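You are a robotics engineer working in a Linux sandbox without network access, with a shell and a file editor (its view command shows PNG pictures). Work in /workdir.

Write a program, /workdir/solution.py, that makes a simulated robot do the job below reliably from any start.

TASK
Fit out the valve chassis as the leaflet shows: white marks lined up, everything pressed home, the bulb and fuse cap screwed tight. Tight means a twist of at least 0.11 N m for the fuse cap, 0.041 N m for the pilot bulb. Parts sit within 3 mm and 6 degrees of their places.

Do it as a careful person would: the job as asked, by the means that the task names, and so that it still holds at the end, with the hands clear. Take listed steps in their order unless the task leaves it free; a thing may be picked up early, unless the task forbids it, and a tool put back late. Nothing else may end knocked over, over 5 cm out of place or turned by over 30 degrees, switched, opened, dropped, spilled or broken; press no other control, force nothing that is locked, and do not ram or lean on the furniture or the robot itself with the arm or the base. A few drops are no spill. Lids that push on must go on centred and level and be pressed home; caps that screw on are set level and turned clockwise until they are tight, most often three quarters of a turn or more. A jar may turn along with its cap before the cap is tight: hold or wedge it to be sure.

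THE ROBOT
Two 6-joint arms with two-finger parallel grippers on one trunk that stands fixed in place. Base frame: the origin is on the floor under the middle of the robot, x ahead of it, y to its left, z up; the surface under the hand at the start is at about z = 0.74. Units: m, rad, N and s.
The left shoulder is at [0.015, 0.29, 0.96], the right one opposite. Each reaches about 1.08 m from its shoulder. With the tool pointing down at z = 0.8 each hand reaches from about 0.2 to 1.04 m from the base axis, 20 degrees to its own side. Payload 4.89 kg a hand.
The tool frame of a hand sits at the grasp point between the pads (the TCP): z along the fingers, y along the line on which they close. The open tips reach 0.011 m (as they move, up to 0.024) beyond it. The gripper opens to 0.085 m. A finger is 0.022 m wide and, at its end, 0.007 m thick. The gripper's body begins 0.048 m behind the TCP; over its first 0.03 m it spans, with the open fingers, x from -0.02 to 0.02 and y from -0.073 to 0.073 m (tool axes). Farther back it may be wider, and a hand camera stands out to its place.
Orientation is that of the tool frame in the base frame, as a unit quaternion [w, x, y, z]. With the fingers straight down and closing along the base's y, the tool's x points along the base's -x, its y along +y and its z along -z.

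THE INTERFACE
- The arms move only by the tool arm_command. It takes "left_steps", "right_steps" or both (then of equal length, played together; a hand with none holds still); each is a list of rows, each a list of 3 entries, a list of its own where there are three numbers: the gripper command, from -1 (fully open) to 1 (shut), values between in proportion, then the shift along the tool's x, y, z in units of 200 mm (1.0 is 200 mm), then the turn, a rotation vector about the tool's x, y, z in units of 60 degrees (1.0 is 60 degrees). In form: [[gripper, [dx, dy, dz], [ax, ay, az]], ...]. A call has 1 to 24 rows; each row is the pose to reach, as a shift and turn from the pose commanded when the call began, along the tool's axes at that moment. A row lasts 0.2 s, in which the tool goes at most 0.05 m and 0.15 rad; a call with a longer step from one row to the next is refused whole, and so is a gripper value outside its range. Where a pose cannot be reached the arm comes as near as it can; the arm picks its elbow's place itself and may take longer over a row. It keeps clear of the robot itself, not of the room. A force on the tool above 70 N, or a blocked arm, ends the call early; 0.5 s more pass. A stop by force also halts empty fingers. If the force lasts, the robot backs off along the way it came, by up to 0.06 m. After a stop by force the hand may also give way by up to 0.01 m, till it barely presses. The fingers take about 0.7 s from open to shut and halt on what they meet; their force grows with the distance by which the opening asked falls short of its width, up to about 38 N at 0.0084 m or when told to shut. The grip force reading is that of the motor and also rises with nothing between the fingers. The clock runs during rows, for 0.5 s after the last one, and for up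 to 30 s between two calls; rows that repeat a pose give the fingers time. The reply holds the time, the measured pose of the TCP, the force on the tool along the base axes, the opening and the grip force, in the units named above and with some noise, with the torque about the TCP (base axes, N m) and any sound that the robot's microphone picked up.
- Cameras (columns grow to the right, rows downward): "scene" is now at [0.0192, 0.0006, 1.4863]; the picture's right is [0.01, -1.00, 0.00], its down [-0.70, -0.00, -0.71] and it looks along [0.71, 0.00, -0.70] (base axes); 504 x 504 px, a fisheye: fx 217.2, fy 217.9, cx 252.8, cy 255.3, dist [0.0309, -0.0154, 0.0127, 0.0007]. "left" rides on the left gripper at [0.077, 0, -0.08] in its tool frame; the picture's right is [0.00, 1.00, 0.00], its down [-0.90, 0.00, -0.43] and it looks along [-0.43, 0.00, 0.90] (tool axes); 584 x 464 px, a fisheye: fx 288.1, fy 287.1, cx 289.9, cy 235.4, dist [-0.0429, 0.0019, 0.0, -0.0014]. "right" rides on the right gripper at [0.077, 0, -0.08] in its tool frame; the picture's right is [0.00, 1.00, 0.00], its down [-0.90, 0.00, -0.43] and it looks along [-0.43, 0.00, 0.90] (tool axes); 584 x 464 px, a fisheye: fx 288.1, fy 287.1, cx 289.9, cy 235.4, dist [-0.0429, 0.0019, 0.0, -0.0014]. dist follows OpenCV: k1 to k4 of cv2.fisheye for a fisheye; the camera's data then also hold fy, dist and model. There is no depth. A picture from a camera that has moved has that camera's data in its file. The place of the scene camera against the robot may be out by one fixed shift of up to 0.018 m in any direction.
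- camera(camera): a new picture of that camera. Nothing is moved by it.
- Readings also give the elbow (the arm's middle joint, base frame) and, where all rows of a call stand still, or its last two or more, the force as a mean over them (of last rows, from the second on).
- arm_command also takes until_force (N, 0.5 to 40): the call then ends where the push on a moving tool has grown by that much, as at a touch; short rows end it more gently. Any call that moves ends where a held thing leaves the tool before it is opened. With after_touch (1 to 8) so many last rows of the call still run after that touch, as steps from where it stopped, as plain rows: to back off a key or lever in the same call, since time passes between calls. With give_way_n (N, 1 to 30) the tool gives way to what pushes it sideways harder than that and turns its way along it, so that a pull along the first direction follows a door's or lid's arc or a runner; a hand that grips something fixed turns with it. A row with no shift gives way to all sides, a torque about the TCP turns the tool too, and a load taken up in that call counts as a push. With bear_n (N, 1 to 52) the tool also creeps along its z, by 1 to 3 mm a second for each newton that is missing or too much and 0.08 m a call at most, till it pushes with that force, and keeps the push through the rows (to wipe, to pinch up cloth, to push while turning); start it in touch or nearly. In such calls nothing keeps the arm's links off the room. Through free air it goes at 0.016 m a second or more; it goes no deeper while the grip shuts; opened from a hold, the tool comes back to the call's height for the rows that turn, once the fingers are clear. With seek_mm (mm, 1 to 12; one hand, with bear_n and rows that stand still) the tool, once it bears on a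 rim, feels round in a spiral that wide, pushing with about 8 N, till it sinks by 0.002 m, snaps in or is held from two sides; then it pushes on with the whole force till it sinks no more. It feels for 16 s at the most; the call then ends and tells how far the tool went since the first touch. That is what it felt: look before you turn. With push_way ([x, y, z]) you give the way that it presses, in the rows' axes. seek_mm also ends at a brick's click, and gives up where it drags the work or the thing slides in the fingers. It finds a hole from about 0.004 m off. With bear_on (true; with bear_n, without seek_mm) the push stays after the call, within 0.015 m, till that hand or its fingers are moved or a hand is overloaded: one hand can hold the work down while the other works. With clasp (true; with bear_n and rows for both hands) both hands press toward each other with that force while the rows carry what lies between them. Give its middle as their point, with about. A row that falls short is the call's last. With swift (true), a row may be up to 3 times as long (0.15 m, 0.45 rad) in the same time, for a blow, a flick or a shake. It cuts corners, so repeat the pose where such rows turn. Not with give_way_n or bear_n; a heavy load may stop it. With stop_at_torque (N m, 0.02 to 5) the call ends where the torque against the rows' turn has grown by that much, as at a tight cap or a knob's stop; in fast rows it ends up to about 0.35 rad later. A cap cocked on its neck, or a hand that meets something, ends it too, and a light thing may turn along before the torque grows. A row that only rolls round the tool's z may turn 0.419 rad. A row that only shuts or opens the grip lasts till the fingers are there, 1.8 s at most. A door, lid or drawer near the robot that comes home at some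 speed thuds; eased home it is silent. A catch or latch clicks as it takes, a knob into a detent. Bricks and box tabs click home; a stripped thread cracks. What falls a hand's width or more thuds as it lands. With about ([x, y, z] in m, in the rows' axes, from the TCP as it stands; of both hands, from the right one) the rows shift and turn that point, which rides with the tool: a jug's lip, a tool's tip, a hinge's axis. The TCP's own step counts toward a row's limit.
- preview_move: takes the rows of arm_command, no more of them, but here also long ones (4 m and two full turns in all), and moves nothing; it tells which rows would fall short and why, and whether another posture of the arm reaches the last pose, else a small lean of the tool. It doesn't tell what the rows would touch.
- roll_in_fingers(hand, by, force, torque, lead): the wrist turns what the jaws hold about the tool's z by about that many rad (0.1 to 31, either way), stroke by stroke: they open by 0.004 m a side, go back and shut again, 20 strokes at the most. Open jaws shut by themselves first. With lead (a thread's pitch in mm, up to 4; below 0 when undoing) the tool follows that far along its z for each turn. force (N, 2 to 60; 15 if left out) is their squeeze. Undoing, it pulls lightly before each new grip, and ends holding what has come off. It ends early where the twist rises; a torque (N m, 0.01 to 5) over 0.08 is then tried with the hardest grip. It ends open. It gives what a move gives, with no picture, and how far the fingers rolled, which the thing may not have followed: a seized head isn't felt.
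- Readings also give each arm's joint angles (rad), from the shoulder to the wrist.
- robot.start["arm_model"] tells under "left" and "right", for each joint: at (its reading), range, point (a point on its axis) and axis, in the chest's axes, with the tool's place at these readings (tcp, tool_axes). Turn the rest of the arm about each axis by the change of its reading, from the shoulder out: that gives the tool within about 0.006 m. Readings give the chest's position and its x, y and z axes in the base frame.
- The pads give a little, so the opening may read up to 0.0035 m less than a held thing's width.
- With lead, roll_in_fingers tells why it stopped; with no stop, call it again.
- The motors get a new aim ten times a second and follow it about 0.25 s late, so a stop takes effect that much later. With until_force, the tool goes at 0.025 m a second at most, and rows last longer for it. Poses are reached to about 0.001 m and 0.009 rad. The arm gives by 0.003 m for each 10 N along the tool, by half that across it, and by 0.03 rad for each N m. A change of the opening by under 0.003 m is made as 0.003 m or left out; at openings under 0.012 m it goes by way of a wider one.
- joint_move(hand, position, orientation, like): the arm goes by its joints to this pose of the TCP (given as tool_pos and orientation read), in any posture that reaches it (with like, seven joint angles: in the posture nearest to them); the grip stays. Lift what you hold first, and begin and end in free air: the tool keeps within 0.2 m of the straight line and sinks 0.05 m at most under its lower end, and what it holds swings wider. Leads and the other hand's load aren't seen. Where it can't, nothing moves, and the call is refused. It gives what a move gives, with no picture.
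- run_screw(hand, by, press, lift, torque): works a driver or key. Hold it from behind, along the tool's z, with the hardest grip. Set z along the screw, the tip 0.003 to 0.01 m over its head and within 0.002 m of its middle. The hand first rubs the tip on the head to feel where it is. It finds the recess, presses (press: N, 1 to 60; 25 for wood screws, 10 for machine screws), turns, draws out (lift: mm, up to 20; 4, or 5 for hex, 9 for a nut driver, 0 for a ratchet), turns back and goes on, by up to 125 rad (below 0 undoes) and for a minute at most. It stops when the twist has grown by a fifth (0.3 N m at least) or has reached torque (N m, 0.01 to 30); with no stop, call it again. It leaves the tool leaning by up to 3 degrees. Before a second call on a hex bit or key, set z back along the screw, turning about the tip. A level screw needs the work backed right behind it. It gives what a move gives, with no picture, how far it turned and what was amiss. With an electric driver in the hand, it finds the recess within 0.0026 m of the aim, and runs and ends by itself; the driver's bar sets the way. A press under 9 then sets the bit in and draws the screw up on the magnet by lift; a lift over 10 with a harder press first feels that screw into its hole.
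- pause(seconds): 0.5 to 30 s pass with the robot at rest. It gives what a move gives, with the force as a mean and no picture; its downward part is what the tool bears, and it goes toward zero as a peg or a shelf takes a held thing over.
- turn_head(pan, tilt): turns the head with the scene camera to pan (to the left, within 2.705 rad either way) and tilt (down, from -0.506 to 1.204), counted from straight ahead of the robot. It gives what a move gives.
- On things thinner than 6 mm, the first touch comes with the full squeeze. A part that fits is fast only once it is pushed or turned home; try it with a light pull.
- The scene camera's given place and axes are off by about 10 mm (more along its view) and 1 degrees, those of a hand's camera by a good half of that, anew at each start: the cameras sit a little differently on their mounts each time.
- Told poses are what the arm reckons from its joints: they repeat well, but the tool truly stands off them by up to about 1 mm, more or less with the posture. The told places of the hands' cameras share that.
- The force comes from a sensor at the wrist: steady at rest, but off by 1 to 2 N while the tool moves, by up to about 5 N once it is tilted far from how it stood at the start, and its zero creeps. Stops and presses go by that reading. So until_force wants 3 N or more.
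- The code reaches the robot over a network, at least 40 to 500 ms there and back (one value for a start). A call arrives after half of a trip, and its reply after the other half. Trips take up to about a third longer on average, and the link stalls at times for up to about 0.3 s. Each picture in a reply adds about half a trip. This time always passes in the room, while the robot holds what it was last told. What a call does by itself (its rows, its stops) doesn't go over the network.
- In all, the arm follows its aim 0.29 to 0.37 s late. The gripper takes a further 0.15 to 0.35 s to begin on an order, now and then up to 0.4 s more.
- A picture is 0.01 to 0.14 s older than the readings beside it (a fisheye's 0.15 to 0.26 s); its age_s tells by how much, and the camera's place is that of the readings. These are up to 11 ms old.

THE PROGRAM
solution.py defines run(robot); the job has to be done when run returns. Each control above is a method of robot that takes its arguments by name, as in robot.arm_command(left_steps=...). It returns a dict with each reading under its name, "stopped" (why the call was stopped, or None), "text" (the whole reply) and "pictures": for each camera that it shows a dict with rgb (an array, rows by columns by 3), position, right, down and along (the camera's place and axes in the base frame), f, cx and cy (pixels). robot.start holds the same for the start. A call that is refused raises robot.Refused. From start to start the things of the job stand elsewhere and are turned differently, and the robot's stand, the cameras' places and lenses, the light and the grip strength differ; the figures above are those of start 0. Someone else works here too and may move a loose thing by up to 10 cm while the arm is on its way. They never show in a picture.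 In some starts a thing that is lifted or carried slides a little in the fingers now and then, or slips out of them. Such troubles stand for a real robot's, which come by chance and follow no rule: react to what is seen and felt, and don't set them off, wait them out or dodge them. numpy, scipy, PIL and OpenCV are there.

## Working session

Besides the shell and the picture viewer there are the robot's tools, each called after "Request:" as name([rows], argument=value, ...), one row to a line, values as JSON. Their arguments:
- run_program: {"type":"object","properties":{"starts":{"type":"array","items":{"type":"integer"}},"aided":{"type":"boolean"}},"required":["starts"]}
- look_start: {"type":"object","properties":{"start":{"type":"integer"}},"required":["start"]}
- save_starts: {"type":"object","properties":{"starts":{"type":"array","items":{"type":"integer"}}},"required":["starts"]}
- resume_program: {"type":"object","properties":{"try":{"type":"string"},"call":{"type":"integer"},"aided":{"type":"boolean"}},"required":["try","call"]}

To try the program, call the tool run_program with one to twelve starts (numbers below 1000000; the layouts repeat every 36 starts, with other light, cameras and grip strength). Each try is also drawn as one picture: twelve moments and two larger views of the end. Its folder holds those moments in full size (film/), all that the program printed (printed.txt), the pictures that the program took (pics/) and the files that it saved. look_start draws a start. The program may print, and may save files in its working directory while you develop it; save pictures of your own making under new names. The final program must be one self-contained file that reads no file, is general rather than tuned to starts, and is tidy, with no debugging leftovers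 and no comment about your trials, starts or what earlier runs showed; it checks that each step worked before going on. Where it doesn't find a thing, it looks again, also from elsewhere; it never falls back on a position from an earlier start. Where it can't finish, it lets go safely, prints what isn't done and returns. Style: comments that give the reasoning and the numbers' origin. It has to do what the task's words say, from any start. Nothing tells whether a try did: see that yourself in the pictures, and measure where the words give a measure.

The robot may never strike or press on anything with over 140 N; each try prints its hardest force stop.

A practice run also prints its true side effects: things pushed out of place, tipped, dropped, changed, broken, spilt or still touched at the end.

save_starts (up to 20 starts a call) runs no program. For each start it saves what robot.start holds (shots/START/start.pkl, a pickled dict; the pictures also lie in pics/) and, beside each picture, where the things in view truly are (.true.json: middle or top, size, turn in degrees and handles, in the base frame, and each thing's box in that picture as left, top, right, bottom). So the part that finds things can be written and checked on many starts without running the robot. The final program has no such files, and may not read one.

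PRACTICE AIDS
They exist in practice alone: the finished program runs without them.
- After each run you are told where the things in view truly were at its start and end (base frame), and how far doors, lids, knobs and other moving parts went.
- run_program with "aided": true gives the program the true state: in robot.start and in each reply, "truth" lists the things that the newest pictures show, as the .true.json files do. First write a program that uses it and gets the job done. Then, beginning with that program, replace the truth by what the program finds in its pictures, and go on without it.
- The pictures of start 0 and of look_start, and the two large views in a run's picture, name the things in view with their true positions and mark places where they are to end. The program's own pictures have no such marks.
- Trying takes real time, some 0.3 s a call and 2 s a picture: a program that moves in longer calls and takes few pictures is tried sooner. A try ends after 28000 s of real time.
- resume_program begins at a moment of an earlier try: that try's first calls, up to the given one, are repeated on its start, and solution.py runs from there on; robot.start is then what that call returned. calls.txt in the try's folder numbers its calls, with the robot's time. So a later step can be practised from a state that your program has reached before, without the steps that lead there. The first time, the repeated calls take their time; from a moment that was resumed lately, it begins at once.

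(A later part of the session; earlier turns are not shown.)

```bash
cd /workdir && cat src/00_head.py src/10_geometry.py src/55_in_hand.py; cat dev/harness.py dev/plan.py dev/stub.py dev/core.py dev/build.py
```

```text
"""Fit out the valve chassis as its leaflet shows.

The two hand cameras are calibrated on the chassis, and every part on the bench is found by
fitting its shape to the pictures. Then, in the leaflet's order, each part is picked up, measured
in the hand by the other hand's camera (its white mark too), handed over until it is held by its
top, and felt into its seat. It is pressed until it snaps or screwed until the twist stops the
wrist, and a touch on its top checks that it is home. After a trouble the program looks again and
goes on from what it finds.
"""

import itertools
from collections import Counter
from functools import cached_property, lru_cache
from typing import NamedTuple

import cv2
import numpy as np
from scipy import ndimage
from scipy.spatial.transform import Rotation
from scipy.stats import qmc

MM = 0.001
DEG = np.pi / 180
X, Y, Z = np.eye(3)
CORNERS = np.array(list(itertools.product((-1, 1), repeat=3)))
ROLLS = np.arange(0, 360, 15) * DEG
RANDOM = np.random.default_rng(0)


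# ---------------------------------------------------------------- geometry
# Poses are 4 x 4 matrices. These helpers also take whole stacks of them.

def norm(v):
    return np.linalg.norm(v, axis=-1)


def unit(v):
    v = np.asarray(v, float)
    return v / np.maximum(norm(v), 1e-12)[..., None]


def turn(vector):
    """Rotation matrix of a rotation vector."""
    vector = np.array(vector, float)
    return Rotation.from_rotvec(vector.reshape(-1, 3)).as_matrix().reshape(vector.shape[:-1] + (3, 3))


def turn_of(T):
    """Rotation vector of a pose or a rotation matrix."""
    R = T[..., :3, :3]
    return Rotation.from_matrix(R.reshape(-1, 3, 3)).as_rotvec().reshape(R.shape[:-1])


def pose(p=(0, 0, 0), R=np.eye(3)):
    p = np.asarray(p, float)
    T = np.zeros(np.broadcast_shapes(p.shape[:-1], R.shape[:-2]) + (4, 4))
    T[..., :3, :3], T[..., :3, 3], T[..., 3, 3] = R, p, 1
    return T


def spin(axis, angle):
    return pose(R=turn(np.multiply.outer(angle, axis)))


def nudge(x):
    """Pose from six numbers: a shift and a rotation vector."""
    return pose(x[..., :3], turn(x[..., 3:6]))


def inv(T):
    return np.linalg.inv(T)


def place(T, points):
    """Points (n, 3) carried by the pose or poses T."""
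    return points @ np.swapaxes(T[..., :3, :3], -1, -2) + T[..., None, :3, 3]


def axes(z, x):
    """Rotation with this z axis and its x axis as near to x as can be."""
    z = unit(z)
    x = unit(x - z * np.sum(z * x, -1, keepdims=True))
    z = np.broadcast_to(z, x.shape)
    return np.stack([x, np.cross(z, x), z], -1)


def level(heading):
    return np.stack([np.cos(heading), np.sin(heading), np.zeros_like(heading)], -1)


def grid(*values):
    """All combinations of the values, one flat array for each."""
    return [g.ravel() for g in np.meshgrid(*values, indexing="ij")]


def angle_between(a, b):
    return np.arccos(np.clip(np.sum(unit(a) * unit(b), -1), -1, 1))


def between(a, b, shares):
    """Poses on the straight way from a to b."""
    step = inv(a) @ b
    return a @ pose(np.outer(shares, step[:3, 3]), turn(np.outer(shares, turn_of(step))))


def backed(tools, distance):
    return tools @ pose(-Z * distance)


# ---------------------------------------------------------------- shapes
# One description of each thing serves to find it, to measure it and to keep clear of it.

class Solid(NamedTuple):
    """A box, or (with radii at its lower and upper end) a cone frustum about its z."""
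    colour: str
    T: np.ndarray
    half: np.ndarray
    radii: tuple = None
    rims: tuple = (True, True)  # whether the edges round each end show; a box may lack its upright ones

    def radius(self, z):
        return np.mean(self.radii) + (self.radii[1] - self.radii[0]) * z / (2 * self.half[2])

    def gap(self, points):
        """Signed distance of the points from the surface."""
        p = (points - self.T[:3, 3]) @ self.T[:3, :3]
        if self.radii:
            h = self.half[2]
            d = np.stack([np.hypot(p[..., 0], p[..., 1]) - self.radius(np.clip(p[..., 2], -h, h)),
                          np.abs(p[..., 2]) - h], -1)
        else:
            d = np.abs(p) - self.half
        return norm(np.maximum(d, 0)) + np.minimum(d.max(-1), 0)

    def hit(self, eye, rays, grow):
        """Distance along each ray to the solid, grown by that much; infinite where it misses."""
        o, d = (eye - self.T[:3, 3]) @ self.T[:3, :3], rays @ self.T[:3, :3]
        d = np.where(np.abs(d) < 1e-9, 1e-9, d)
        half = np.maximum(self.half + grow, 0)
        ends = np.stack([(-half - o) / d, (half - o) / d])
        near, far = ends.min(0).max(1), ends.max(0).min(1)
        if self.radii:
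            a, b = np.sum(d[:, :2] ** 2, 1), d[:, :2] @ o[:2]
            root = b * b - a * (o[:2] @ o[:2] - max(min(self.radii) + grow, 0) ** 2)
            chord = np.sqrt(np.maximum(root, 0))
            near, far = np.maximum(near, (-b - chord) / a), np.minimum(far, (-b + chord) / a)
        return np.where((near < far) & (near > 0), near, np.inf)

    def faces(self):
        """Areas of the side and the two ends, or of the box's six faces."""
        x, y, z = self.half
        if self.radii:
            r0, r1 = self.radii
            return np.pi * np.array([(r0 + r1) * np.hypot(2 * z, r1 - r0), r0 * r0, r1 * r1])
        return 4 * np.repeat([y * z, x * z, x * y], 2)

    def on_face(self, face, u, v):
        """Points and normals on a face, for u and v between 0 and 1."""
        if not self.radii:
            normal = np.eye(3)[face // 2] * (1 if face % 2 else -1) + np.zeros((len(u), 1))
            p = np.insert(np.stack([2 * u - 1, 2 * v - 1], 1), face // 2, 0, 1)
            p = (p + normal) * self.half
        elif face == 0:
            z, out = (2 * v - 1) * self.half[2], level(2 * np.pi * u)
            p = out * self.radius(z)[:, None] + np.outer(z, Z)
            normal = unit(out * 2 * self.half[2] + Z * (self.radii[0] - self.radii[1]))
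        else:
            normal = Z * (1 if face == 2 else -1) + np.zeros((len(u), 1))
            p = level(2 * np.pi * u) * np.sqrt(v)[:, None] * self.radii[face - 1] + normal * self.half[2]
        return place(self.T, p), normal @ self.T[:3, :3].T

    def outline(self, eye, step):
        """Points and tangents along the edges and, seen from eye, along the limbs."""
        def spaced(length, least):
            n = max(least, int(length / step))
            return (np.arange(n) + 0.5) / n

        lines, found = [], []
        if self.radii:
            o, h = (eye - self.T[:3, 3]) @ self.T[:3, :3], self.half[2]
            for r, z, shows in zip(self.radii, (-h, h), self.rims):
                if shows:
                    out = level(2 * np.pi * spaced(2 * np.pi * r, 12))
                    found.append((out * r + Z * z, np.cross(Z, out)))
            cosine = self.radius(o[2]) / np.hypot(o[0], o[1])
            if abs(cosine) < 1 and h > 0.5 * MM:
                for side in (-1, 1):
                    out = level(np.arctan2(o[1], o[0]) + side * np.arccos(cosine))
                    lines.append((out * self.radii[0] - Z * h, out * self.radii[1] + Z * h))
        else:
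            lines = [(a * self.half, b * self.half) for a, b in itertools.combinations(CORNERS, 2)
                     if np.sum(a != b) == 1 and norm((a - b) * self.half) > 2.5 * MM
                     and (all(self.rims) or a[2] == b[2])]
        for a, b in lines:
            along = spaced(norm(b - a), 2)[:, None]
            found.append((a + along * (b - a), unit(b - a) + 0 * along))
        if not found:
            return np.zeros((0, 3)), np.zeros((0, 3))
        points, tangents = map(np.vstack, zip(*found))
        return place(self.T, points), tangents @ self.T[:3, :3].T


def box(colour, xs, ys, zs, T=np.eye(4)):
    """A box between these limits, in mm."""
    limits = np.array([xs, ys, zs]) * MM
    return Solid(colour, T @ pose(limits.mean(1)), np.ptp(limits, axis=1) / 2)


def rod(colour, zs, radius, at=(0, 0), top_radius=None, rims=(True, True)):
    """An upright cylinder or frustum, in mm."""
    radii = (radius * MM, (top_radius or radius) * MM)
    half = np.array([max(radii), max(radii), (zs[1] - zs[0]) * MM / 2])
    return Solid(colour, pose(np.array([*at, np.mean(zs)]) * MM), half, radii, rims)


def lathe(colour, *profile):
    """Frustums through the (z, radius) points of a smooth profile, in mm."""
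    last = len(profile) - 2
    return [rod(colour, (a[0], b[0]), a[1], top_radius=b[1], rims=(i == 0, i == last))
            for i, (a, b) in enumerate(zip(profile, profile[1:]))]


def bar(a, b, half_x, half_y):
    """A box from point a to point b, in mm, with its x near the frame's."""
    a, b = np.array(a, float), np.array(b, float)
    return box("robot", (-half_x, half_x), (-half_y, half_y), (0, norm(b - a)), pose(a * MM, axes(b - a, X)))


class Shape:
    def __init__(self, *solids):
        self.solids = solids
        self.centres = np.array([s.T[:3, 3] for s in solids])
        self.sizes = np.array([norm(s.half) for s in solids])
        corners = np.array([place(s.T, s.half * CORNERS) for s in solids])
        self.lows, self.highs = corners.min(1), corners.max(1)

    def gap(self, points, within):
        """Distance of each point from the shape, or `within` if that is less."""
        gaps = np.full(points.shape[:-1], float(within))
        near = np.all((points > self.lows.min(0) - within) & (points < self.highs.max(0) + within), -1)
        if near.any():
            p = points[near]
            close = np.all((self.highs > p.min(0) - within) & (self.lows < p.max(0) + within), 1)
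            gaps[near] = np.min([gaps[near]] + [s.gap(p) for s in itertools.compress(self.solids, close)], 0)
        return gaps

    @cached_property
    def hull(self):
        """Points on the edges and faces: enough of them to test for contact."""
        edges = np.vstack([s.outline(Y, 6 * MM)[0] for s in self.solids])
        return np.vstack([edges[self.gap(edges, MM) > -0.2 * MM], self.skin[0][:int(self.skin[3] / (15 * MM) ** 2)]])

    def hits(self, eye, rays, grow=0.0):
        """For each solid: the rays that pass near it and their distances to it."""
        for solid, centre, size in zip(self.solids, self.centres, self.sizes + abs(grow)):
            d = centre - eye
            cone = np.sqrt(d @ d - size * size) if d @ d > size * size else -np.inf
            near = np.flatnonzero(rays @ d.astype(rays.dtype) > cone)
            if len(near):
                yield solid, near, solid.hit(eye, rays[near], grow)

    @cached_property
    def skin(self):
        """Evenly spread points of the outer surface: places, normals, colours, and their whole area.

        They come from a Halton sequence, so that the first few hundred are evenly spread too."""
        faces = [(s, f) for s in self.solids for f in range(len(s.faces()))]
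        bounds = np.cumsum(np.concatenate([[0]] + [s.faces() for s in self.solids]))
        u, v = qmc.Halton(2, scramble=False).random(3000).T
        v = v * bounds[-1]
        points, normals, colours = np.zeros((len(u), 3)), np.zeros((len(u), 3)), np.zeros(len(u), int)
        for (solid, face), low, high in zip(faces, bounds, bounds[1:]):
            on = (v >= low) & (v < high)
            points[on], normals[on] = solid.on_face(face, u[on], (v[on] - low) / (high - low))
            colours[on] = COLOUR[solid.colour]
        outer = self.gap(points + normals * 0.05 * MM, MM) > 0
        return (points[outer].astype(np.float32), normals[outer].astype(np.float32), colours[outer],
                bounds[-1] * outer.mean())


class Thing:
    """A shape at a pose in the room."""

    def __init__(self, name, shape, T):
        self.name, self.shape, self.T = name, shape, T
        self.marked = False  # whether its white mark or its hole has been seen, so that it's known which way it points

    @property
    def middle(self):
        return place(self.T, (self.shape.lows.min(0) + self.shape.highs.max(0))[None] / 2)[0]

    def gap(self, points, within):
        return self.shape.gap((points - self.T[:3, 3]) @ self.T[:3, :3], within)

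    def hits(self, eye, rays, grow=0.0):
        R = self.T[:3, :3]
        return self.shape.hits((eye - self.T[:3, 3]) @ R, rays @ R.astype(rays.dtype), grow)


# ---------------------------------------------------------------- a part in a hand

@lru_cache(maxsize=None)
def opaque(name):
    """The part without what takes its colour from what lies behind or around it."""
    return Shape(*[s for s in SHAPES[name].solids if s.colour not in EDGE_TRUST])


def grip_in(views, things, name, grip):
    """The part's pose in the holding tool's frame, and the share of its edges that the views bear out.

    The holder rolls between the views and the camera stays. So the pictures also tell how far the
    two arms' reckonings disagree, and that error drops out."""
    station = pose(Z * np.clip(inv(grip)[2, 3], 0, length_of(name)))

    def changed(grip, x):
        pivot = grip @ station
        return pose(x[..., :3] + pivot[:3, 3], turn(x[..., 3:6]) @ pivot[:3, :3]) @ inv(station)

    def by_edges(start):
        fit = fit_edges(views, SHAPES[name], lambda x, v: (pose(x[6:]) @ v.camera, v.holder @ changed(start, x)),
                        [2 * MM, 0.3 * MM, 2 * MM, 0.005, 0.04, 0.005] + [0.4 * MM] * 3, 3, (4, 3, 2, 1.5), 1.2 * MM)
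        return changed(start, fit.x), fit.support.mean()

    sights = [Sight(v, things, with_room=True) for v in views]

    def value(x):
        return sum(merit([s], opaque(name), s.view.holder @ changed(grip, x), 500) for s in sights)

    # Between flat pads a part can slide along them and swing about the line on which they close:
    # mostly a little, but far once it has slid to their edge.
    little, far = np.array([[2.5, 0.2, 2.5, 0, 60, 0], [10, 0.2, 10, 0, 500, 0]]) / 1000
    fits = [by_edges(grip)] + [by_edges(changed(grip, climb(value, np.zeros(6), little, 7))) for _ in range(2)]
    if max(support for _, support in fits) < 0.5:
        fits += [by_edges(changed(grip, climb(value, np.zeros(6), far, 12, 72))) for _ in range(3)]
    return max(fits, key=lambda fit: fit[1])


def as_seen(view, name, grip):
    """The held part's pose in the room, shifted to where this one view shows its outline."""
    T = view.holder @ grip
    fit = fit_edges([view], SHAPES[name], lambda x, v: (v.camera, pose(x) @ T), [0.5 * MM] * 3, 2, (3, 2, 1.5), 1.2 * MM)
    return pose(fit.x) @ T


def hole_contrast(view, name, grip, height):
    """How much darker the middle of the part's end at that height is than the ring round it (log)."""
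    T, (middle, inner, outer) = as_seen(view, name, grip), KINDS[name].hole

    def brightness(radii):
        points = level(ROLLS)[:, None] * radii[:, None] * MM + Z * height
        return view.sample(view.pixels(place(inv(view.camera) @ T, points))).max(-1) + 6

    ring = brightness(np.linspace(inner, outer, 6)).max(1)
    return np.log(np.median(ring) / np.median(brightness(np.linspace(0, middle, 6)).max(1)))


def mark_scores(views, name, grip):
    """For each degree round the part's base: how much whiter than the base it is over the base's whole height."""
    band = SHAPES[name].solids[2]
    heights = band.T[2, 3] + (band.half[2] - 1.2 * MM) * np.linspace(-1, 1, 7)
    out = level((np.arange(360) - 90) * DEG)
    points = (out * band.radii[0])[None] + np.outer(heights, Z)[:, None]
    total, count = np.zeros((2, 360))
    for view in views:
        T = as_seen(view, name, grip)
        eye, room = view.camera[:3, 3], place(T, points.reshape(-1, 3))
        uv = view.pixels(place(inv(view.camera), room))
        seen = (view.inside(uv) & unhidden(eye, room, [Thing(name, SHAPES[name], T)], view.body)).reshape(7, 360)
        facing = np.sum(unit((inv(T) @ view.camera)[:3, 3] - points[3]) * out, 1)
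        usable = (seen.sum(0) >= 4) & (facing > 0.25)
        if usable.sum() < 25:
            continue
        # White is high in the weakest colour. Print leaves the base's ends bare, the mark doesn't.
        white = np.log(view.sample(uv.reshape(7, 360, 2)).min(-1) + 25)
        white = np.where(seen, white, np.inf).min(0)[usable]
        total[usable] += (white - np.median(white)) * facing[usable] ** 4
        count[usable] += facing[usable] ** 4
    return np.where(count > 0, total / np.maximum(count, 1e-9), np.nan)


def mark_in(views, name, grip):
    """The angle about the part's axis from its frame's -y to its white mark; None if that doesn't show."""
    scores = mark_scores(views, name, grip)
    # The stripe is about 12 degrees wide, with bare base on both sides.
    inner = np.mean([np.roll(scores, k) for k in range(-3, 4)], 0)
    sides = np.maximum(*[np.mean([np.roll(scores, s * k) for k in range(11, 15)], 0) for s in (-1, 1)])
    stripe = np.nan_to_num(inner - sides, nan=-1.0)
    peak = stripe.argmax()
    if stripe[peak] < 0.35:
        return None
    around = np.arange(peak - 11, peak + 12)
    weights = np.clip(np.nan_to_num(scores[around % 360]) - sides[peak] - 0.3 * stripe[peak], 0, 0.4 * stripe[peak])
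    angle = np.average(around, weights=weights)
    # A coil's mark is in the middle of one of its four faces.
    return (90 * round(angle / 90) if name == "coil" else angle) * DEG
"""Dev: wraps src with logging. log.txt = calls, rec/*.pkl = recorded arguments of perception functions."""
import sys, os, time, pickle, traceback, io
sys.path.insert(0,'/workdir/dev')
import core
from core import *
LOG=None; T0=time.time(); N=[0]; CELL=[None]; PICS={}
def log(*a):
    global LOG
    LOG=LOG or open('log.txt','w',buffering=1); print(*a,file=LOG)
def say(*a):
    log('!!',*a); print(*a)
    e=sys.exc_info()[1]
    if e is not None and not isinstance(e,Trouble): log(traceback.format_exc()); print('UNEXPECTED',type(e))
def brief(r,hs):
    o=''
    for h in hs:
        if h+'_tool_pos' in r: o+=' %s p%s F%s M%s w%.1f g%.0f'%(h[0],(np.array(r[h+'_tool_pos'])*1000).round(1).tolist(),np.round(r[h+'_wrist_force'],1).tolist(),np.round(r[h+'_wrist_torque'],3).tolist(),r[h+'_width']*1000,r[h+'_grip_force'])
    x=[l for l in r['text'].split('\n') if not l.startswith(('time','left_','right_','chest','head pan','stopped in')) and 'joints allow' not in l and l.strip()]
    return o+(' STOP '+r['stopped'][:110] if r.get('stopped') else '')+(' '+str(x)[:260] if x else '')
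class Proxy:
    def __init__(s,robot): s.r=robot; s.start=robot.start; s.Refused=robot.Refused; s.truth={}; s.t=0
    def __getattr__(s,name):
        f=getattr(s.r,name)
        def g(**k):
            r=f(**k); N[0]+=1; s.t=r.get('time',s.t)
            if name=='camera':
                log(N[0],'camera',k['camera']); s.seen=r.get('truth')
                for x in s.seen or []: s.truth[x['name'],tuple(x['centre'])]=x
                p=r['pictures'][k['camera']]; PICS[id(p['rgb'])]=N[0]
            else:
                hs=[h for h in SIDE if h+'_steps' in k or k.get('hand')==h] or list(SIDE)
                log(N[0],'t%.1f'%s.t,len(k.get(hs[0]+'_steps',[])),{a:b for a,b in k.items() if not a.endswith('_steps')} or '',brief(r,hs))
            return r
        return g
class Pick(pickle.Pickler):
    def persistent_id(s,o):
        if isinstance(o,Proxy): return ('robot',)
        if isinstance(o,Shape):
            for n,v in SHAPES.items():
                if v is o: return ('shape',n)
            return ('solids',o.solids)
        if isinstance(o,np.ndarray) and o.dtype==np.uint8 and o.ndim==3: return ('jpg',cv2.imencode('.jpg',o,[cv2.IMWRITE_JPEG_QUALITY,97,cv2.IMWRITE_JPEG_SAMPLING_FACTOR,cv2.IMWRITE_JPEG_SAMPLING_FACTOR_444])[1].tobytes())
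class Unpick(pickle.Unpickler):
    def persistent_load(s,p):
        return None if p[0]=='robot' else SHAPES[p[1]] if p[0]=='shape' else Shape(*p[1]) if p[0]=='solids' else cv2.imdecode(np.frombuffer(p[1],np.uint8),1)
def dump(tag,o):
    os.makedirs('rec',exist_ok=True)
    with open('rec/%04d_%s.pkl'%(N[0],tag),'wb') as f: Pick(f).dump(o)
def load(fn): return Unpick(open(fn,'rb')).load()
def short(v):
    if isinstance(v,Hand): return v.name
    if isinstance(v,Thing): return '%s%s'%(v.name,(v.middle*1000).round(1).tolist())
    if isinstance(v,np.ndarray) and v.shape==(4,4): return '<%s z%s>'%((v[:3,3]*1000).round(1).tolist(),v[:3,2].round(3).tolist())
    if isinstance(v,np.ndarray): return str(v.round(2).tolist()) if v.size<7 else '..'
    if isinstance(v,(float,np.floating)): return '%.3g'%v
    if isinstance(v,(tuple,list)): return '('+' '.join(map(short,v))+')' if len(v)<6 else '..'
    return str(v) if isinstance(v,(str,int,bool,type(None))) else '..'
def watch(owner,name,record=False):
    f=getattr(owner,name)
    def g(*a,**k):
        t=time.process_time()
        if record: dump(name,(a,k,getattr(CELL[0].robot,'seen',None)))
        try: r=f(*a,**k)
        except Trouble as e: log('#',name,'TROUBLE',e); raise
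        log('#',name,' '.join(short(x) for x in a if isinstance(x,(Hand,Thing,str))),'->',short(r),'cpu %.1f'%(time.process_time()-t)); return r
    setattr(owner,name,g)
def instrument():
    for n in ('grip_in','calibrate','hole_contrast'): watch(core,n,True)
    for n in ('mark_in','fitted_upright'): watch(core,n)
    for n in ('refresh','located'): watch(Job,n,True)
    for n in ('survey','pick_up','plan_pick','hand_over','make_ready','bring_over','enter','push','put_in','straddle','unscrew','screw_tight','press_top','lay_down','search','look_over','check_chassis'): watch(Job,n)
    f=Job.find_missing
    def fm(s,sights,near=None):
        if near is None: dump('find_missing',(s,[x.view for x in sights]))
        n=len(s.loose); f(s,sights,near)
        if s.loose[n:]: log('# found',*[short(p) for p in s.loose[n:]])
    Job.find_missing=fm
    foot=Fitter.foot
    def ft(hand): r=foot(hand); log('# foot %.1f'%r); return r
    Fitter.foot=staticmethod(ft)
    rec=Job.recover
    def rc(s): dump('state',s); rec(s)
    Job.recover=rc
    fit=Job.fit
    def ff(s,name,at): log('## FIT',name,at,'t',s.robot.t,'N',N[0]); fit(s,name,at)
    Job.fit=ff
    core.print=say
def begin(robot,state=None):
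    instrument(); p=Proxy(robot)
    if state:
        c=load(state); c.robot=p; N[0]=int(os.path.basename(state)[:4])
    else: c=Job(p)
    CELL[0]=c; return c
def dev_run(robot,state=None,first=None,last=19):
    c=begin(robot,state)
    try:
        if not state: c.survey()
        for step in JOB[len(c.fitted) if first is None else first:last]: c.fit(*step)
    except (Trouble,robot.Refused) as e: say('STOPPED',len(c.fitted),e)
    dump('state',c); c.stand_clear()
    for e in (-0.08,0.08): dump('final',(c.look_at({c.hands[1]:place(c.chassis.T,np.array([[e,-0.05,0.08]]))[0]},0.2,side=unit(Z-1.5*c.chassis.T[:3,1]),things=[]),c.things))
    c.travel({})
def start_number(): return int(os.getcwd().split('start')[-1])
"""plan.py STATE.pkl...: offline pick planning in the job's order"""
import sys,glob; sys.path.insert(0,'/workdir/dev')
from harness import *
def fake(c):
    def play(paths,hold=0,**o):
        for h,p in paths.items(): h.aim=h.tool=p[-1]
        return True
    c.play=play
for fn in sys.argv[1:]:
    c=load(fn); fake(c); c.doubtful=[]; c.play({h:h.rest[None] for h in c.hands}); o=[]; t0=time.time()
    for name,at in JOB:
        seat=c.seat_of(name,at); finals=c.final_costs(name,seat)
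        for k in range(4):
            part=c.choose(name,finals)
            awkward=[t for t in c.loose if t.name==name]
            obstacles=c.propped_by(part) if part else awkward+[n for t in awkward for n in c.neighbours(t,0.04)]
            ob=next((t for t in obstacles if c.plan_pick(t)),None)
            if not ob: break
            cost,h,g,w=c.plan_pick(ob); h.part,h.grip,h.opening=ob,inv(g),pinch(ob.name,g)[0]; h.aim=h.tool=pose(Z*.07)@ob.T@g; was=short(ob); c.forget(ob)
            try: c.lay_down(h)
            except Trouble as e: o.append('TROUBLE %s'%e); h.part=None; ob.T=pose([.3,0,.9]); h.aim=h.tool=h.rest
            ob.T[2,3]+=0.004; c.loose.append(ob); c.things.append(ob); o.append('\n  SHIFT %s %s %.1f tool%s -> %s z%.2f\n '%(was,h.name[0],cost,short((ob.T@g)[:3,2]),short(ob),ob.T[2,2]))
        if part is None:
            o.append('NONE:%s'%[short(t) for t in awkward]); part=awkward[0] if awkward else None
        else:
            cost,h,g,w=c.plan_pick(part,finals) or (99,c.hands[0],0,0); o.append('%s%.1f'%(h.name[0].upper(),cost))
        if part is None: part=Thing(name,SHAPES[name],seat); c.things.append(part)
        else: c.loose.remove(part)
        part.T=seat; c.fitted.append(part)
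        if KINDS[name].torque: o.append('(%s)'%' '.join((lambda r:'%.1f/%.0f'%(r[0],r[2]/DEG) if r else '-')(c.turning_room(h,part)) for h in c.hands))
    print(fn.split('/')[-1 if 'tmp' in fn else 1],' '.join(o),'%.0fs'%(time.time()-t0),flush=True)
import sys; sys.path.insert(0,'/workdir/dev')
from harness import *
def run(robot): dev_run(robot)
"""Dev: load src/*.py into this namespace, plus drawing helpers."""
import glob as _g, pickle, json, time, sys
for _f in sorted(_g.glob('/workdir/src/[0-9]*.py')): exec(compile(open(_f).read(),_f,'exec'))
np.set_printoptions(suppress=True,linewidth=200,precision=3)
def wrap(angle): return (angle + np.pi) % (2 * np.pi) - np.pi
def save(fn,rgb): cv2.imwrite(fn,np.ascontiguousarray(rgb[...,::-1]))
def tile(ims,n):
    ims=list(ims)
    while len(ims)%n: ims.append(ims[0]*0)
    return np.vstack([np.hstack(ims[i:i+n]) for i in range(0,len(ims),n)])
MOUNT0=pose([0.077,0,-0.08],np.array([[0,1,0],[-0.9025,0,-0.4307],[-0.4307,0,0.9025]]).T); MOUNT0[:3,:3]=turn(turn_of(MOUNT0))
CAL0={'left':np.array([-0.0047,0.0004,0.0029,-0.0112,0.002,0.0024]),'right':np.array([0.0077,0.003,-0.011,0.0008,0.0045,0.0075])}
def mount(x): return pose(MOUNT0[:3,3]+x[:3],turn(x[3:6])@MOUNT0[:3,:3])
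def oldview(p,x=np.zeros(6)):
    h=p['hand']; body=[Thing('hand',gripper(p['w'][k]),p['T'][k]) for k in SIDE]
    v=View(p,h,p['T'][h],mount(x),body); v.p=p; return v
def draw(v,things,zoom=2,hide=(),step=0.002,centre=None,size=None,gain=1.0,vis=True):
    im=np.clip(cv2.resize(v.rgb,None,fx=zoom,fy=zoom,interpolation=cv2.INTER_CUBIC).astype(float)*gain,0,255).astype(np.uint8)
    for t in things:
        eye=(inv(t.T)@v.camera)[:3,3]; P=place(t.T,np.vstack([s.outline(eye,step)[0] for s in t.shape.solids]))
        if vis: P=P[unhidden(v.camera[:3,3],P,things,hide)]
        uv=np.rint((v.pixels(place(inv(v.camera),P))+0.5)*zoom-0.5).astype(int)
        ok=(uv>=0).all(1)&(uv[:,0]<im.shape[1])&(uv[:,1]<im.shape[0]); im[uv[ok,1],uv[ok,0]]=(0,255,0)
    if centre is not None:
        c=(v.pixels(place(inv(v.camera),np.array([centre])))[0]*zoom).astype(int); w,h=size
        im=np.pad(im,((h,h),(w,w),(0,0))); c=np.clip(c,0,[im.shape[1]-2*w,im.shape[0]-2*h]); im=im[c[1]+h-h//2:c[1]+2*h-h//2,c[0]+w-w//2:c[0]+2*w-w//2]
    return im
X0=np.array([-5.217,0.912,3.809,-7.931,3.313,1.719,6.843,2.866,-11.157,0.536,7.803,6.857])*1e-3
def view0(p): return oldview(p,X0[:6] if p['hand']=='left' else X0[6:])
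def plane(v,o,ex,ey,w,h,res,tick=0.01):
    a,b=np.meshgrid((np.arange(w)-w/2)*res,(np.arange(h)-h/2)*res); P=np.asarray(o)+a[...,None]*ex+b[...,None]*ey
    im=v.sample(v.pixels((P-v.camera[:3,3])@v.camera[:3,:3])).astype(np.uint8)
    for k in range(-60,61):
        x=int(w/2+k*tick/res); y=int(h/2+k*tick/res); n=10 if k%5==0 else 4
        if 0<=x<w: im[:n,x]=im[-n:,x]=im[h//2-n//2:h//2+n//2,x]=(255,255,0)
        if 0<=y<h: im[y,:n]=im[y,-n:]=im[y,w//2-n//2:w//2+n//2]=(255,255,0)
    return im
import glob
s=''.join(open(f).read() for f in sorted(glob.glob('/workdir/src/[0-9]*.py')))
open('/workdir/solution.py','w').write(s); compile(s,'solution.py','exec')
L=s.split('\n'); print(len(L),'lines; long:',[(i+1,len(l)) for i,l in enumerate(L) if len(l)>120])
```

```bash
cd /workdir && ls runs/024_start5 | head; ls runs/024_start5/rec | tail -30; cat runs/024_start5/printed.txt | head -40; cat dev/vpick.py dev/sub.py dev/regress.py dev/vlog.py
```

```text
calls.txt
film
film.png
log.txt
pics
printed.txt
rec
solution.py
0524_find_missing.pkl
0524_state.pkl
0527_refresh.pkl
0527_state.pkl
0549_find_missing.pkl
0549_state.pkl
0552_refresh.pkl
0552_state.pkl
0573_find_missing.pkl
0573_state.pkl
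0576_refresh.pkl
0578_located.pkl
0578_refresh.pkl
0580_state.pkl
0585_refresh.pkl
0606_find_missing.pkl
0606_state.pkl
0609_refresh.pkl
0609_state.pkl
0627_find_missing.pkl
0627_state.pkl
0630_refresh.pkl
0632_located.pkl
0632_refresh.pkl
0634_state.pkl
0639_refresh.pkl
0659_find_missing.pkl
0659_state.pkl
0663_final.pkl
0665_final.pkl
rectifier: the rectifier can't be made out in the left hand
rectifier: the rectifier can't be made out in the left hand
rectifier: the rectifier can't be made out in the left hand
output valve: the output valve didn't find its way in
small valve: no small valve was known to lie where a hand can take it
small valve: no small valve was known to lie where a hand can take it
small valve: the small valve can't be taken as it lies
small valve: no small valve was known to lie where a hand can take it
small valve: the small valve can't be taken as it lies
small valve: no small valve was known to lie where a hand can take it
small valve: the fingers met something 10 mm short of the small valve
small valve: no small valve was known to lie where a hand can take it
small valve: the small valve can't be taken as it lies
small valve: no small valve was known to lie where a hand can take it
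small valve: the fingers met something 17 mm short of the small valve
small valve: no small valve was known to lie where a hand can take it
STOPPED 6 the small valve isn't home after 12 attempts
"""vpick.py run N..: the views of `located` calls with the things drawn"""
import sys,glob; sys.path.insert(0,'/workdir/dev')
from harness import *
ims=[]; S=int(os.environ.get('S',330))
for a in sys.argv[1:]:
    run,n=a.split(':'); f=[x for x in sorted(glob.glob(f'runs/{run}/rec/*located*')) if int(os.path.basename(x)[:4])>=int(n)][0]
    (c,part,views),k,seen=load(f); part.T=c.located(part,views); print(f,short(part.T),[(t['name'],t['centre'],t['tilt']) for t in seen or [] if norm(t['centre']-part.middle)<0.03])
    ims+=[draw(v,[t for t in c.things if t.name not in('bench','leaflet')],zoom=float(os.environ.get('Z',1)),centre=part.middle,size=(S,S),gain=1.2) for v in views]
save('tmp/a.png',tile(ims,int(os.environ.get('N',4))))
def sub(f,a,b):
    f=f if '/' in f else [x for x in __import__('glob').glob('/workdir/src/'+f+'*.py')][0]
    s=open(f).read(); assert s.count(a)==1,(f,s.count(a),a[:80]); open(f,'w').write(s.replace(a,b))
def span(f,a,b,new):
    """replace from a up to (not including) b"""
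    f=f if '/' in f else [x for x in __import__('glob').glob('/workdir/src/'+f+'*.py')][0]
    s=open(f).read(); i=s.index(a); j=s.index(b,i+1) if b else len(s); open(f,'w').write(s[:i]+new+s[j:])
"""regress.py layouts: find all parts again in the survey's views, compare with the stored state"""
import sys,glob; sys.path.insert(0,'/workdir/dev')
from harness import *
for k in map(int,sys.argv[1:]):
    f=sorted(glob.glob('runs/022_start%d/rec/*find_missing.pkl'%k)+glob.glob('runs/023_start%d/rec/*find_missing.pkl'%k)+glob.glob('runs/015_start%d/rec/*find_missing.pkl'%k),key=lambda f:(-int(f[5:8]),f))[0]
    c0,views=load(f); c=load('tmp/st/%04d.pkl'%k); old=list(c.loose); t=time.time()
    for p in old: c.forget(p)
    c.find_missing([Sight(v,c.things) for v in views]); o=[]
    for p in old:
        q=min((q for q in c.loose if q.name==p.name),key=lambda q:norm(q.middle-p.middle),default=None)
        if q is None: o.append('MISSING '+short(p))
        elif norm(q.middle-p.middle)>0.003 or 8*DEG<angle_between(q.T[:3,2],p.T[:3,2])<(172 if KINDS[p.name].hole else 181)*DEG: o.append('%s d%.0f a%.0f'%(short(q),norm(q.middle-p.middle)/MM,angle_between(q.T[:3,2],p.T[:3,2])/DEG))
    print(k,len(c.loose),o,'%.0fs'%(time.time()-t),flush=True)
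"""vlog.py RUNS: one line per part: hands, supports, feet of pecks, snap, excess"""
import sys,re
for run in sys.argv[1:]:
    o=[]
    for l in open('runs/%s/log.txt'%run):
        w=l.split()
        if l.startswith('## FIT'): o.append('\n%s N%s '%(' '.join(w[2:-6])[:9],w[-1]))
        elif l.startswith('# foot'): o.append(w[2]+' ')
        elif l.startswith('# grip_in'): o.append('g%s '%re.search(r'([\d.]+)\) cpu',l)[1][1:4])
        elif l.startswith('# mark_in') and 'None' in l: o.append('nomark ')
        elif l.startswith('# fitted_upright') and o: o.append('c%s '%re.search(r'([\d.]+)\) cpu',l)[1][1:4])
        elif l.startswith('# hand_over') and 'TROUBLE' not in l: o.append('>'+w[4][0].upper()+' ')
        elif l.startswith('# pick_up') and 'TROUBLE' not in l: o.append(w[-3][0].upper()+' ')
        elif l.startswith('# press_top') and 'TROUBLE' not in l: o.append('x%.1f '%float(w[-3]))
        elif l.startswith('# hole'): o.append('h%.1f '%float(w[-3]))
        elif 'fingers rolled' in l: o.append('rT'['torque asked' in l])
        elif 'heard' in l: o.append('['+re.search(r"heard: ([^']*)",l)[1][:14]+'] ')
        elif l.startswith("!! ") and ": " in l: o.append("!"+l.split(": ",1)[1][:26].strip()+'! ')
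    print(run,''.join(o))
```

```bash
cd /workdir && cat src/50_finding.py
```

```text
class Ground:
    """A map of the bench in 2 mm cells: the height of what a part can rest on."""
    CORNER, CELL, SIZE = np.array([0.25, -0.85]), 2 * MM, (480, 850)

    def __init__(self, things):
        self.height = np.full(self.SIZE, BENCH_TOP, np.float32)
        self.known = np.zeros(self.SIZE, np.uint8)
        solids = [(thing.T @ solid.T, solid) for thing in things for solid in thing.shape.solids
                  if thing.name in ("bench", "rack", "board", "chassis")]
        for T, solid in sorted(solids, key=lambda s: s[0][2, 3] + s[1].half[2]):
            # A little smaller than it is, so that a part beside it isn't taken to rest on it.
            rim = level(np.arange(12) * 30 * DEG) + Z if solid.radii else CORNERS[[1, 5, 7, 3]]
            rim = place(T, rim * np.maximum(solid.half - [2 * MM, 2 * MM, 0], 0))
            outline = np.rint((rim[:, :2] - self.CORNER) / self.CELL).astype(np.int32)[:, ::-1]
            cv2.fillConvexPoly(self.height, outline, float(rim[0, 2]))
            cv2.fillConvexPoly(self.known, outline, 1)

    def under(self, points):
        cell = np.rint((points[..., :2] - self.CORNER) / self.CELL).astype(int)
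        return self.height[cell[..., 0].clip(0, self.SIZE[0] - 1), cell[..., 1].clip(0, self.SIZE[1] - 1)]

    def chart(self, sights, colours, lift, every, near=None):
        """Mean evidence for any of some materials at a height over each few cells, and the places of those cells."""
        rows, columns = np.mgrid[:self.SIZE[0]:every, :self.SIZE[1]:every]
        points = np.dstack([np.dstack([rows, columns]) * self.CELL + self.CORNER, self.height[rows, columns] + lift])
        wanted = self.known[rows, columns] > 0
        if near is not None:
            wanted &= norm(points[..., :2] - near[0][:2]) < near[1]
        total, count = np.zeros((2, wanted.sum()))
        for sight in sights:
            p = place(inv(sight.view.camera), points[wanted]).astype(np.float32)
            shows, odds = sight.evidence(p, np.array([[COLOUR[name]] for name in colours.split()]))
            weight = shows * np.minimum(0.3 / norm(p), 1) ** 2
            total, count = total + weight * odds.max(0), count + weight
        chart = np.full(rows.shape, -1.0)
        chart[wanted] = (total - 0.2) / (count + 0.2)
        return chart, points


class Clue(NamedTuple):
    """How to start looking for a thing: a patch of these colours, this far along it and of this radius (mm)."""
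    colours: str
    along: float
    radius: float


# In the order of search: large and plainly coloured things first, so that their pixels are
# accounted for before smaller things of like colour are looked for.
CLUES = {
    "capacitor": Clue("blue", 55, 16), "coil": Clue("copper", 49, 16), "rectifier": Clue("red", 22, 16),
    "small valve": Clue("yellow", 22, 14), "can": Clue("silver", 40, 19), "output valve": Clue("black", 22, 16),
    "tuning knob": Clue("ivory brass", 9, 16), "hood": Clue("lacquer maroon", 17, 10),
    "small knob": Clue("brown brass", 9, 12), "bulb": Clue("opal", 17, 6), "fuse cap": Clue("black", 10, 10),
    "fuse": Clue("steel", 22, 3),
}
FURNITURE = {"chassis": Clue("deck", 40, 90), "rack": Clue("wood", 20, 90), "board": Clue("wood", 16, 90),
             "leaflet": Clue("paper", 0, 60)}


def peaks(chart, points, width, count):
    smooth = ndimage.gaussian_filter(chart, width / 2)
    top = (smooth == ndimage.maximum_filter(smooth, int(2 * width) + 3)) & (smooth > -0.6)
    return points[top][np.argsort(-smooth[top])[:count]]


def find_bench(views):
    """The bench top: the smallest rectangle round the large blue patches."""
    sights = [Sight(v, [ENDLESS_BENCH]) for v in views]
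    for sight in sights:
        sight.material[sight.material == COLOUR["bench"]] = COLOUR["room"]
    chart, points = Ground([ENDLESS_BENCH]).chart(sights, "bench", 0.0, 3)
    patches, _ = ndimage.label(ndimage.binary_opening(ndimage.gaussian_filter(chart, 1) > -0.5, iterations=2))
    if not patches.any():
        return None
    sizes = np.bincount(patches[patches > 0])
    bench = points[sizes[patches] > 0.1 * sizes.max()]
    centre, size, angle = cv2.minAreaRect(bench[:, :2].astype(np.float32))
    x, y = np.array(size) / 2 / MM
    return Thing("bench", Shape(box("bench", (-x, x), (-y, y), (-30, 0))),
                 pose([*centre, BENCH_TOP], turn(Z * angle * DEG)))


ENDLESS_BENCH = Thing("bench", Shape(box("bench", (-500, 2000), (-2000, 2000), (-300, 0))), pose(Z * BENCH_TOP))


def upright(x):
    """Pose on the bench from x, y and heading."""
    return pose(np.insert(x[..., :2], 2, BENCH_TOP, -1), turn(x[..., 2:3] * Z))


def find_furniture(sights, ground, name):
    """The best upright pose of a large thing, or None."""
    shape, clue = SHAPES[name], FURNITURE[name]

    # The leaflet is read from the robot's side; the square boards repeat each quarter turn.
    headings = np.arange(*{"leaflet": (-45, 46), "chassis": (0, 360)}.get(name, (0, 90)), 15) * DEG
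    chart, points = ground.chart(sights, clue.colours, clue.along * MM, 5)
    starts = []
    for spot in peaks(chart, points, clue.radius / 10, 4):
        wide = 0.21 if name == "leaflet" else 0.03
        xs = np.stack(grid(*(c + np.arange(-wide, wide + MM, 0.03) for c in spot[:2]), headings), 1)
        values = merit(sights, shape, upright(xs), 400)
        starts += [xs[i] for i in np.argsort(-values)[:2]]
        starts.append(starts[-2] + [0, 0, np.pi * (name == "chassis")])
    found = [climb(lambda x: merit(sights, shape, upright(x), 500), x, [0.02, 0.02, 0.12], 5) for x in starts]
    if not found:
        return None
    x = found[np.argmax(merit(sights, shape, upright(np.array(found)), 2000))]
    # The sockets repeat each 62 mm along the chassis, so a pose that is one socket off fits rather well too.
    steps = (0, -0.062, 0.062) if name == "chassis" else (0,)
    found = upright(np.array([climb(lambda x: merit(sights, shape, upright(x), 2000), x + step * level(x[2]),
                                    [0.006, 0.006, 0.04], 6) for step in steps]))
    T = found[np.argmax(merit(sights, shape, found, 3000))]
    return Thing(name, shape, T) if likeness(sights, shape, T)[0] > 0.2 else None


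UPRIGHT = np.cos(13 * DEG)  # nothing comes to rest at a smaller lean than this


def swung(name, T, x):
    """The part at T, shifted by x[:3] and turned about its clue by a heading, a pitch and a roll."""
    pivot = pose(Z * CLUES[name].along * MM)
    T = T @ pivot
    across = unit(np.cross(Z, T[..., :3, 2] + 1e-9 * X))
    R = turn(x[..., 3:4] * Z) @ turn(x[..., 4:5] * across) @ T[..., :3, :3] @ turn(x[..., 5:6] * Z)
    return pose(T[..., :3, 3] + x[..., :3], R) @ inv(pivot)


def headroom(name, ground, T):
    """How far the part could be let down before it meets the ground."""
    points = place(T, SHAPES[name].hull)
    return (points[..., 2] - ground.under(points)).min(-1)


def rested(name, ground, T):
    return pose(np.multiply.outer(-headroom(name, ground, T), Z)) @ T


def lies_plainly(name, ground, T):
    """Whether the part stands on an end, or lies flat on the ground, rather than leaning on something."""
    return abs(T[2, 2]) > UPRIGHT or abs(T[2, 2]) < 0.12 and abs(headroom(name, ground, T)) < 3 * MM


def slopes(name, T):
    """Whether a plainly lying part may have a slope: a plug has, for its base and its body differ in width."""
    return KINDS[name].pins > 0 and abs(T[2, 2]) < 0.9


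def settled(name, ground, T):
    """A part that lies plainly, made exactly level or upright and let down: the pictures tell that less well."""
    if not slopes(name, T):
        slope = np.arcsin(np.clip(T[2, 2], -1, 1))
        T = swung(name, T, np.eye(6)[4] * (slope - np.round(T[2, 2]) * np.pi / 2))
    # What stands lower than the ground may stand in a hole.
    return rested(name, ground, T) if 0 < headroom(name, ground, T) < 4 * MM or abs(T[2, 2]) < 0.9 else T


def fitness(sights, ground, name, T, samples, plainly):
    """The merit of each pose, less what speaks against a part's coming to rest so."""
    shape = SHAPES[name]
    worth = merit(sights, shape, T, samples)
    if plainly:
        # Things come to lie with their weight low: each 0.4 mm of height costs a hundredth of the merit.
        doubt = (T[:, 2, 3] + 0.45 * length_of(name) * T[:, 2, 2]) / 0.04 * (np.abs(T[:, 2, 2]) < 0.99).all()
    else:
        points = place(T, shape.skin[0][:100])
        doubt = 4 * np.mean(points[..., 2] < ground.under(points) - MM, 1)
    return worth - np.abs(worth).max() * doubt


def adjusted(sights, ground, name, T, scale, samples, plainly):
    """The pose near T whose colours fit the sights best; if plainly, one that lies low on the ground."""
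    T = settled(name, ground, T) if plainly else T
    tilted, reach = abs(T[2, 2]) < 0.99, (CLUES[name].radius / 4 + 1) * MM
    spread = scale * np.array([reach, reach, reach * (not plainly), 0.2, 0.15, 0.15 * (name == "coil")])
    spread[3:5] *= [tilted or name == "coil", slopes(name, T) or not plainly]

    def poses(x):
        return rested(name, ground, swung(name, T, x)) if plainly and tilted else swung(name, T, x)

    return poses(climb(lambda x: fitness(sights, ground, name, poses(x), samples, plainly), np.zeros(6), spread,
                       5 if plainly else 7, 36))


class Find(NamedTuple):
    """A part's pose, with what speaks for it."""
    T: np.ndarray
    like: float  # see likeness
    pixels: float
    around: float  # see halo
    support: float  # the share of its outline that lies on edges
    chance: float  # how likely a part is to come to rest so

    @property
    def worth(self):
        return self.like - 0.7 * max(self.around + 0.5, 0)

    def rank(self, name):
        radius = CLUES[name].radius
        if self.worth < 0.5 or self.pixels < 8 * radius:
            return 0.0
        return ((self.like - 0.4 * self.around) * min(self.pixels, 400 * radius) ** 0.25
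                * (0.3 + self.support) * self.chance
                * (0.7 if name == "fuse cap" and self.T[2, 2] < -0.9 else 1.0))


def weighed(sights, name, T, support=0.0, chance=1.0):
    return Find(T, *likeness(sights, SHAPES[name], T), halo(sights, SHAPES[name], T), support, chance)


def sharpened(sights, ground, name, T):
    """The pose near T that fits the part's edges; T itself where they are unclear."""
    plainly, pivot = lies_plainly(name, ground, T), pose(Z * length_of(name) / 2)
    T = settled(name, ground, T) if plainly else T

    def changed(x):
        return pose(x[:3] + (T @ pivot)[:3, 3], turn(x[3:]) @ T[:3, :3]) @ inv(pivot)

    tilt = 0.1 if not plainly else 0.02 if slopes(name, T) else 1e-3
    near = [t for t in sights[0].things if t.name not in ("bench", "hand", "link") and t.gap(T[:3, 3], 0.15) < 0.15]
    fit = fit_edges([s.view for s in sights], SHAPES[name], lambda x, view: (view.camera, changed(x)),
                    [1.5 * MM, 1.5 * MM, (0.2 if plainly else 1.5) * MM, tilt, tilt, 0.05], 1, (4, 2.5, 1.5), 2 * MM, near)
    support = fit.support.mean()
    T = changed(fit.x) if support > 0.4 else T
    # What leans needs a prop above its lowest point, though that may be a part that isn't found yet.
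    points = place(T, SHAPES[name].hull)
    propped = any(t.gap(points[points[:, 2] > points[:, 2].min() + 0.01], 0.01).min(initial=1) < 3 * MM for t in near)
    return weighed(sights, name, T, support, 1.0 if plainly else 0.85 if propped else 0.65)


def slid_to_edges(sights, ground, name, find):
    """A shadow passes for a plug's black base, so a lying plug's edges are also tried farther along its axis."""
    if not slopes(name, find.T) or find.support > 0.6:
        return find
    shifts = np.array([-15, -10, -5, 5, 10, 15]) * MM
    return best_of(name, [find] + [sharpened(sights, ground, name, find.T @ pose(Z * s)) for s in shifts]) or find


def best_at(sights, ground, name, spot):
    """The likeliest pose of a part whose clue is at the spot, or None."""
    shape, clue, finds = SHAPES[name], CLUES[name], []

    def attitudes(pitches, lifts=(0,)):
        pitch, heading, lift, along = grid(pitches, np.arange(0, 360, 22.5), lifts, [1, 0.6, 1.4])
        return (pose(spot + np.outer(lift, Z)) @ spin(Z, heading * DEG) @ spin(Y, pitch * DEG)
                @ pose(-np.outer(along * clue.along * MM, Z)))

    plain = rested(name, ground, attitudes([90, 0, 180]))
    if KINDS[name].pins and ground.under(spot) > BENCH_TOP + 0.01:
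        # It may also stand with its pins in one of the rack's holes.
        plain = np.vstack([plain, pose(-Z * KINDS[name].pins * MM) @ rested(name, ground, attitudes([0]))])
    for tries, plainly in ((plain, True), (attitudes([30, 50, 70, 110, 130], (0, 0.01)), False)):
        values, along = fitness(sights, ground, name, tries, 150, plainly), tries[:, :3, 2]
        for _ in range(3):
            best = values.argmax()
            values[along @ along[best] > 0.6] = -np.inf
            T = adjusted(sights, ground, name, tries[best], 1, 200, plainly)
            if likeness(sights, shape, T)[0] < 0.3:
                break
            finds.append(sharpened(sights, ground, name, adjusted(sights, ground, name, T, 0.4, 600, plainly)))
        if plainly and best_of(name, finds):
            finds.append(slid_to_edges(sights, ground, name, best_of(name, finds)))
    return best_of(name, [find for find in finds if has_room(name, find.T, sights[0].things)])


def best_of(name, finds):
    return max((find for find in finds if find and find.rank(name) > 0), key=lambda find: find.rank(name), default=None)


def fuse_in_well(sights, ground):
    """The fuse is thin and dull, so it is first looked for in its board's well, at each quarter turn of the board."""
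    finds = []
    for board in (thing for thing in sights[0].things if thing.name == "board"):
        for T in board.T @ spin(Z, np.arange(4) * 90 * DEG) @ pose(FUSE_WELL):
            near = nearest(sights, T[:3, 3])
            if near:
                finds.append(sharpened(near, ground, "fuse", adjusted(near, ground, "fuse", T, 0.7, 600, True)))
    return best_of("fuse", finds)


def nearest(sights, spot):
    return sorted((s for s in sights if s.faces(spot)), key=lambda s: norm(s.eye - spot))[:4]


def has_room(name, T, things):
    """Two things can't be in one place. Pins and the board are left out, as holes and wells aren't in the shapes."""
    skin = SHAPES[name].skin[0][:200]
    points = place(T, skin[skin[:, 2] > KINDS[name].pins * MM])
    return not any(np.mean(t.gap(points, 0.0) < -3 * MM) > 0.05 for t in things if t.name != "board")


def find_parts(sights, ground, name, count, near=None):
    """Up to count parts of this kind. Each is entered in the sights, so that nothing is found twice."""
    size = CLUES[name].radius * MM
    every, found, best = 1 if size < 8 * MM else 2, [], {}
    while len(found) < count:
        find = fuse_in_well(sights, ground) if name == "fuse" else None
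        if find is None:
            chart, points = ground.chart(sights, CLUES[name].colours, size, every, near)
            for spot in peaks(chart, points, size / (every * ground.CELL), 2 * (count - len(found)) + 4):
                if tuple(spot) not in best and nearest(sights, spot):
                    best[tuple(spot)] = best_at(nearest(sights, spot), ground, name, spot)
            find = best_of(name, best.values())
        if find is None:
            break
        found.append(Thing(name, SHAPES[name], find.T))
        for sight in sights:
            sight.add(found[-1], 1.5 * MM)
        # A part just found changes what is left to explain around it.
        best = {spot: find for spot, find in best.items() if found[-1].gap(np.array(spot), 1.0) > length_of(name)}
    return found


def moved(T, x):
    """A standing thing's pose, shifted by x[:3] and turned about its own upright by x[3]."""
    return pose(x[..., :3]) @ T @ spin(Z, x[..., 3])


def fitted_upright(views, thing, things, spread=(0.003, 0.003, 1e-5, 0.03), slide=3):
    """A standing thing's pose by its edges, and the share of them that the views bear out."""
    fit = fit_edges(views, thing.shape, lambda x, view: (view.camera, moved(thing.T, x)), spread, slide,
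                    others=[t for t in things if t is not thing and t.name != "bench"])
    return moved(thing.T, fit.x), fit.support.mean()


def calibrate(views, chassis):
    """The true mount of one hand's camera, and the chassis as that arm reckons it, from rolled views.

    A camera may sit 15 mm off its told place, which is some 20 pixels here: so the first slide is long."""
    mount, T = inv(views[0].tool) @ views[0].camera, chassis.T
    for slide, reaches in ((28, (8, 6)), (8, (5, 3)), (2, (3, 2, 1.5))):
        fit = fit_edges(views, chassis.shape, lambda x, view: (view.tool @ mount @ nudge(x[4:]), moved(T, x)),
                        [0.006, 0.006, 0.0001, 0.03] + [0.006] * 3 + [0.01] * 3, slide, reaches)
        mount, T = mount @ nudge(fit.x[4:]), moved(T, fit.x)
    return mount, T, fit.support
```

```bash
cd /workdir && export OMP_NUM_THREADS=1 OPENBLAS_NUM_THREADS=1 && (python3 dev/regress.py 0 1 2 3 4 5 6 7 8 9 > tmp/reg_a.txt 2>&1 &) ; S=440 N=2 python3 dev/vpick.py 024_start5:578
```

```text
runs/024_start5/rec/0578_located.pkl <[756.9, 221.6, 754.5] z[-1.0, 0.021, -0.006]> [('small valve', [0.719, 0.222, 0.754], 92)]
```

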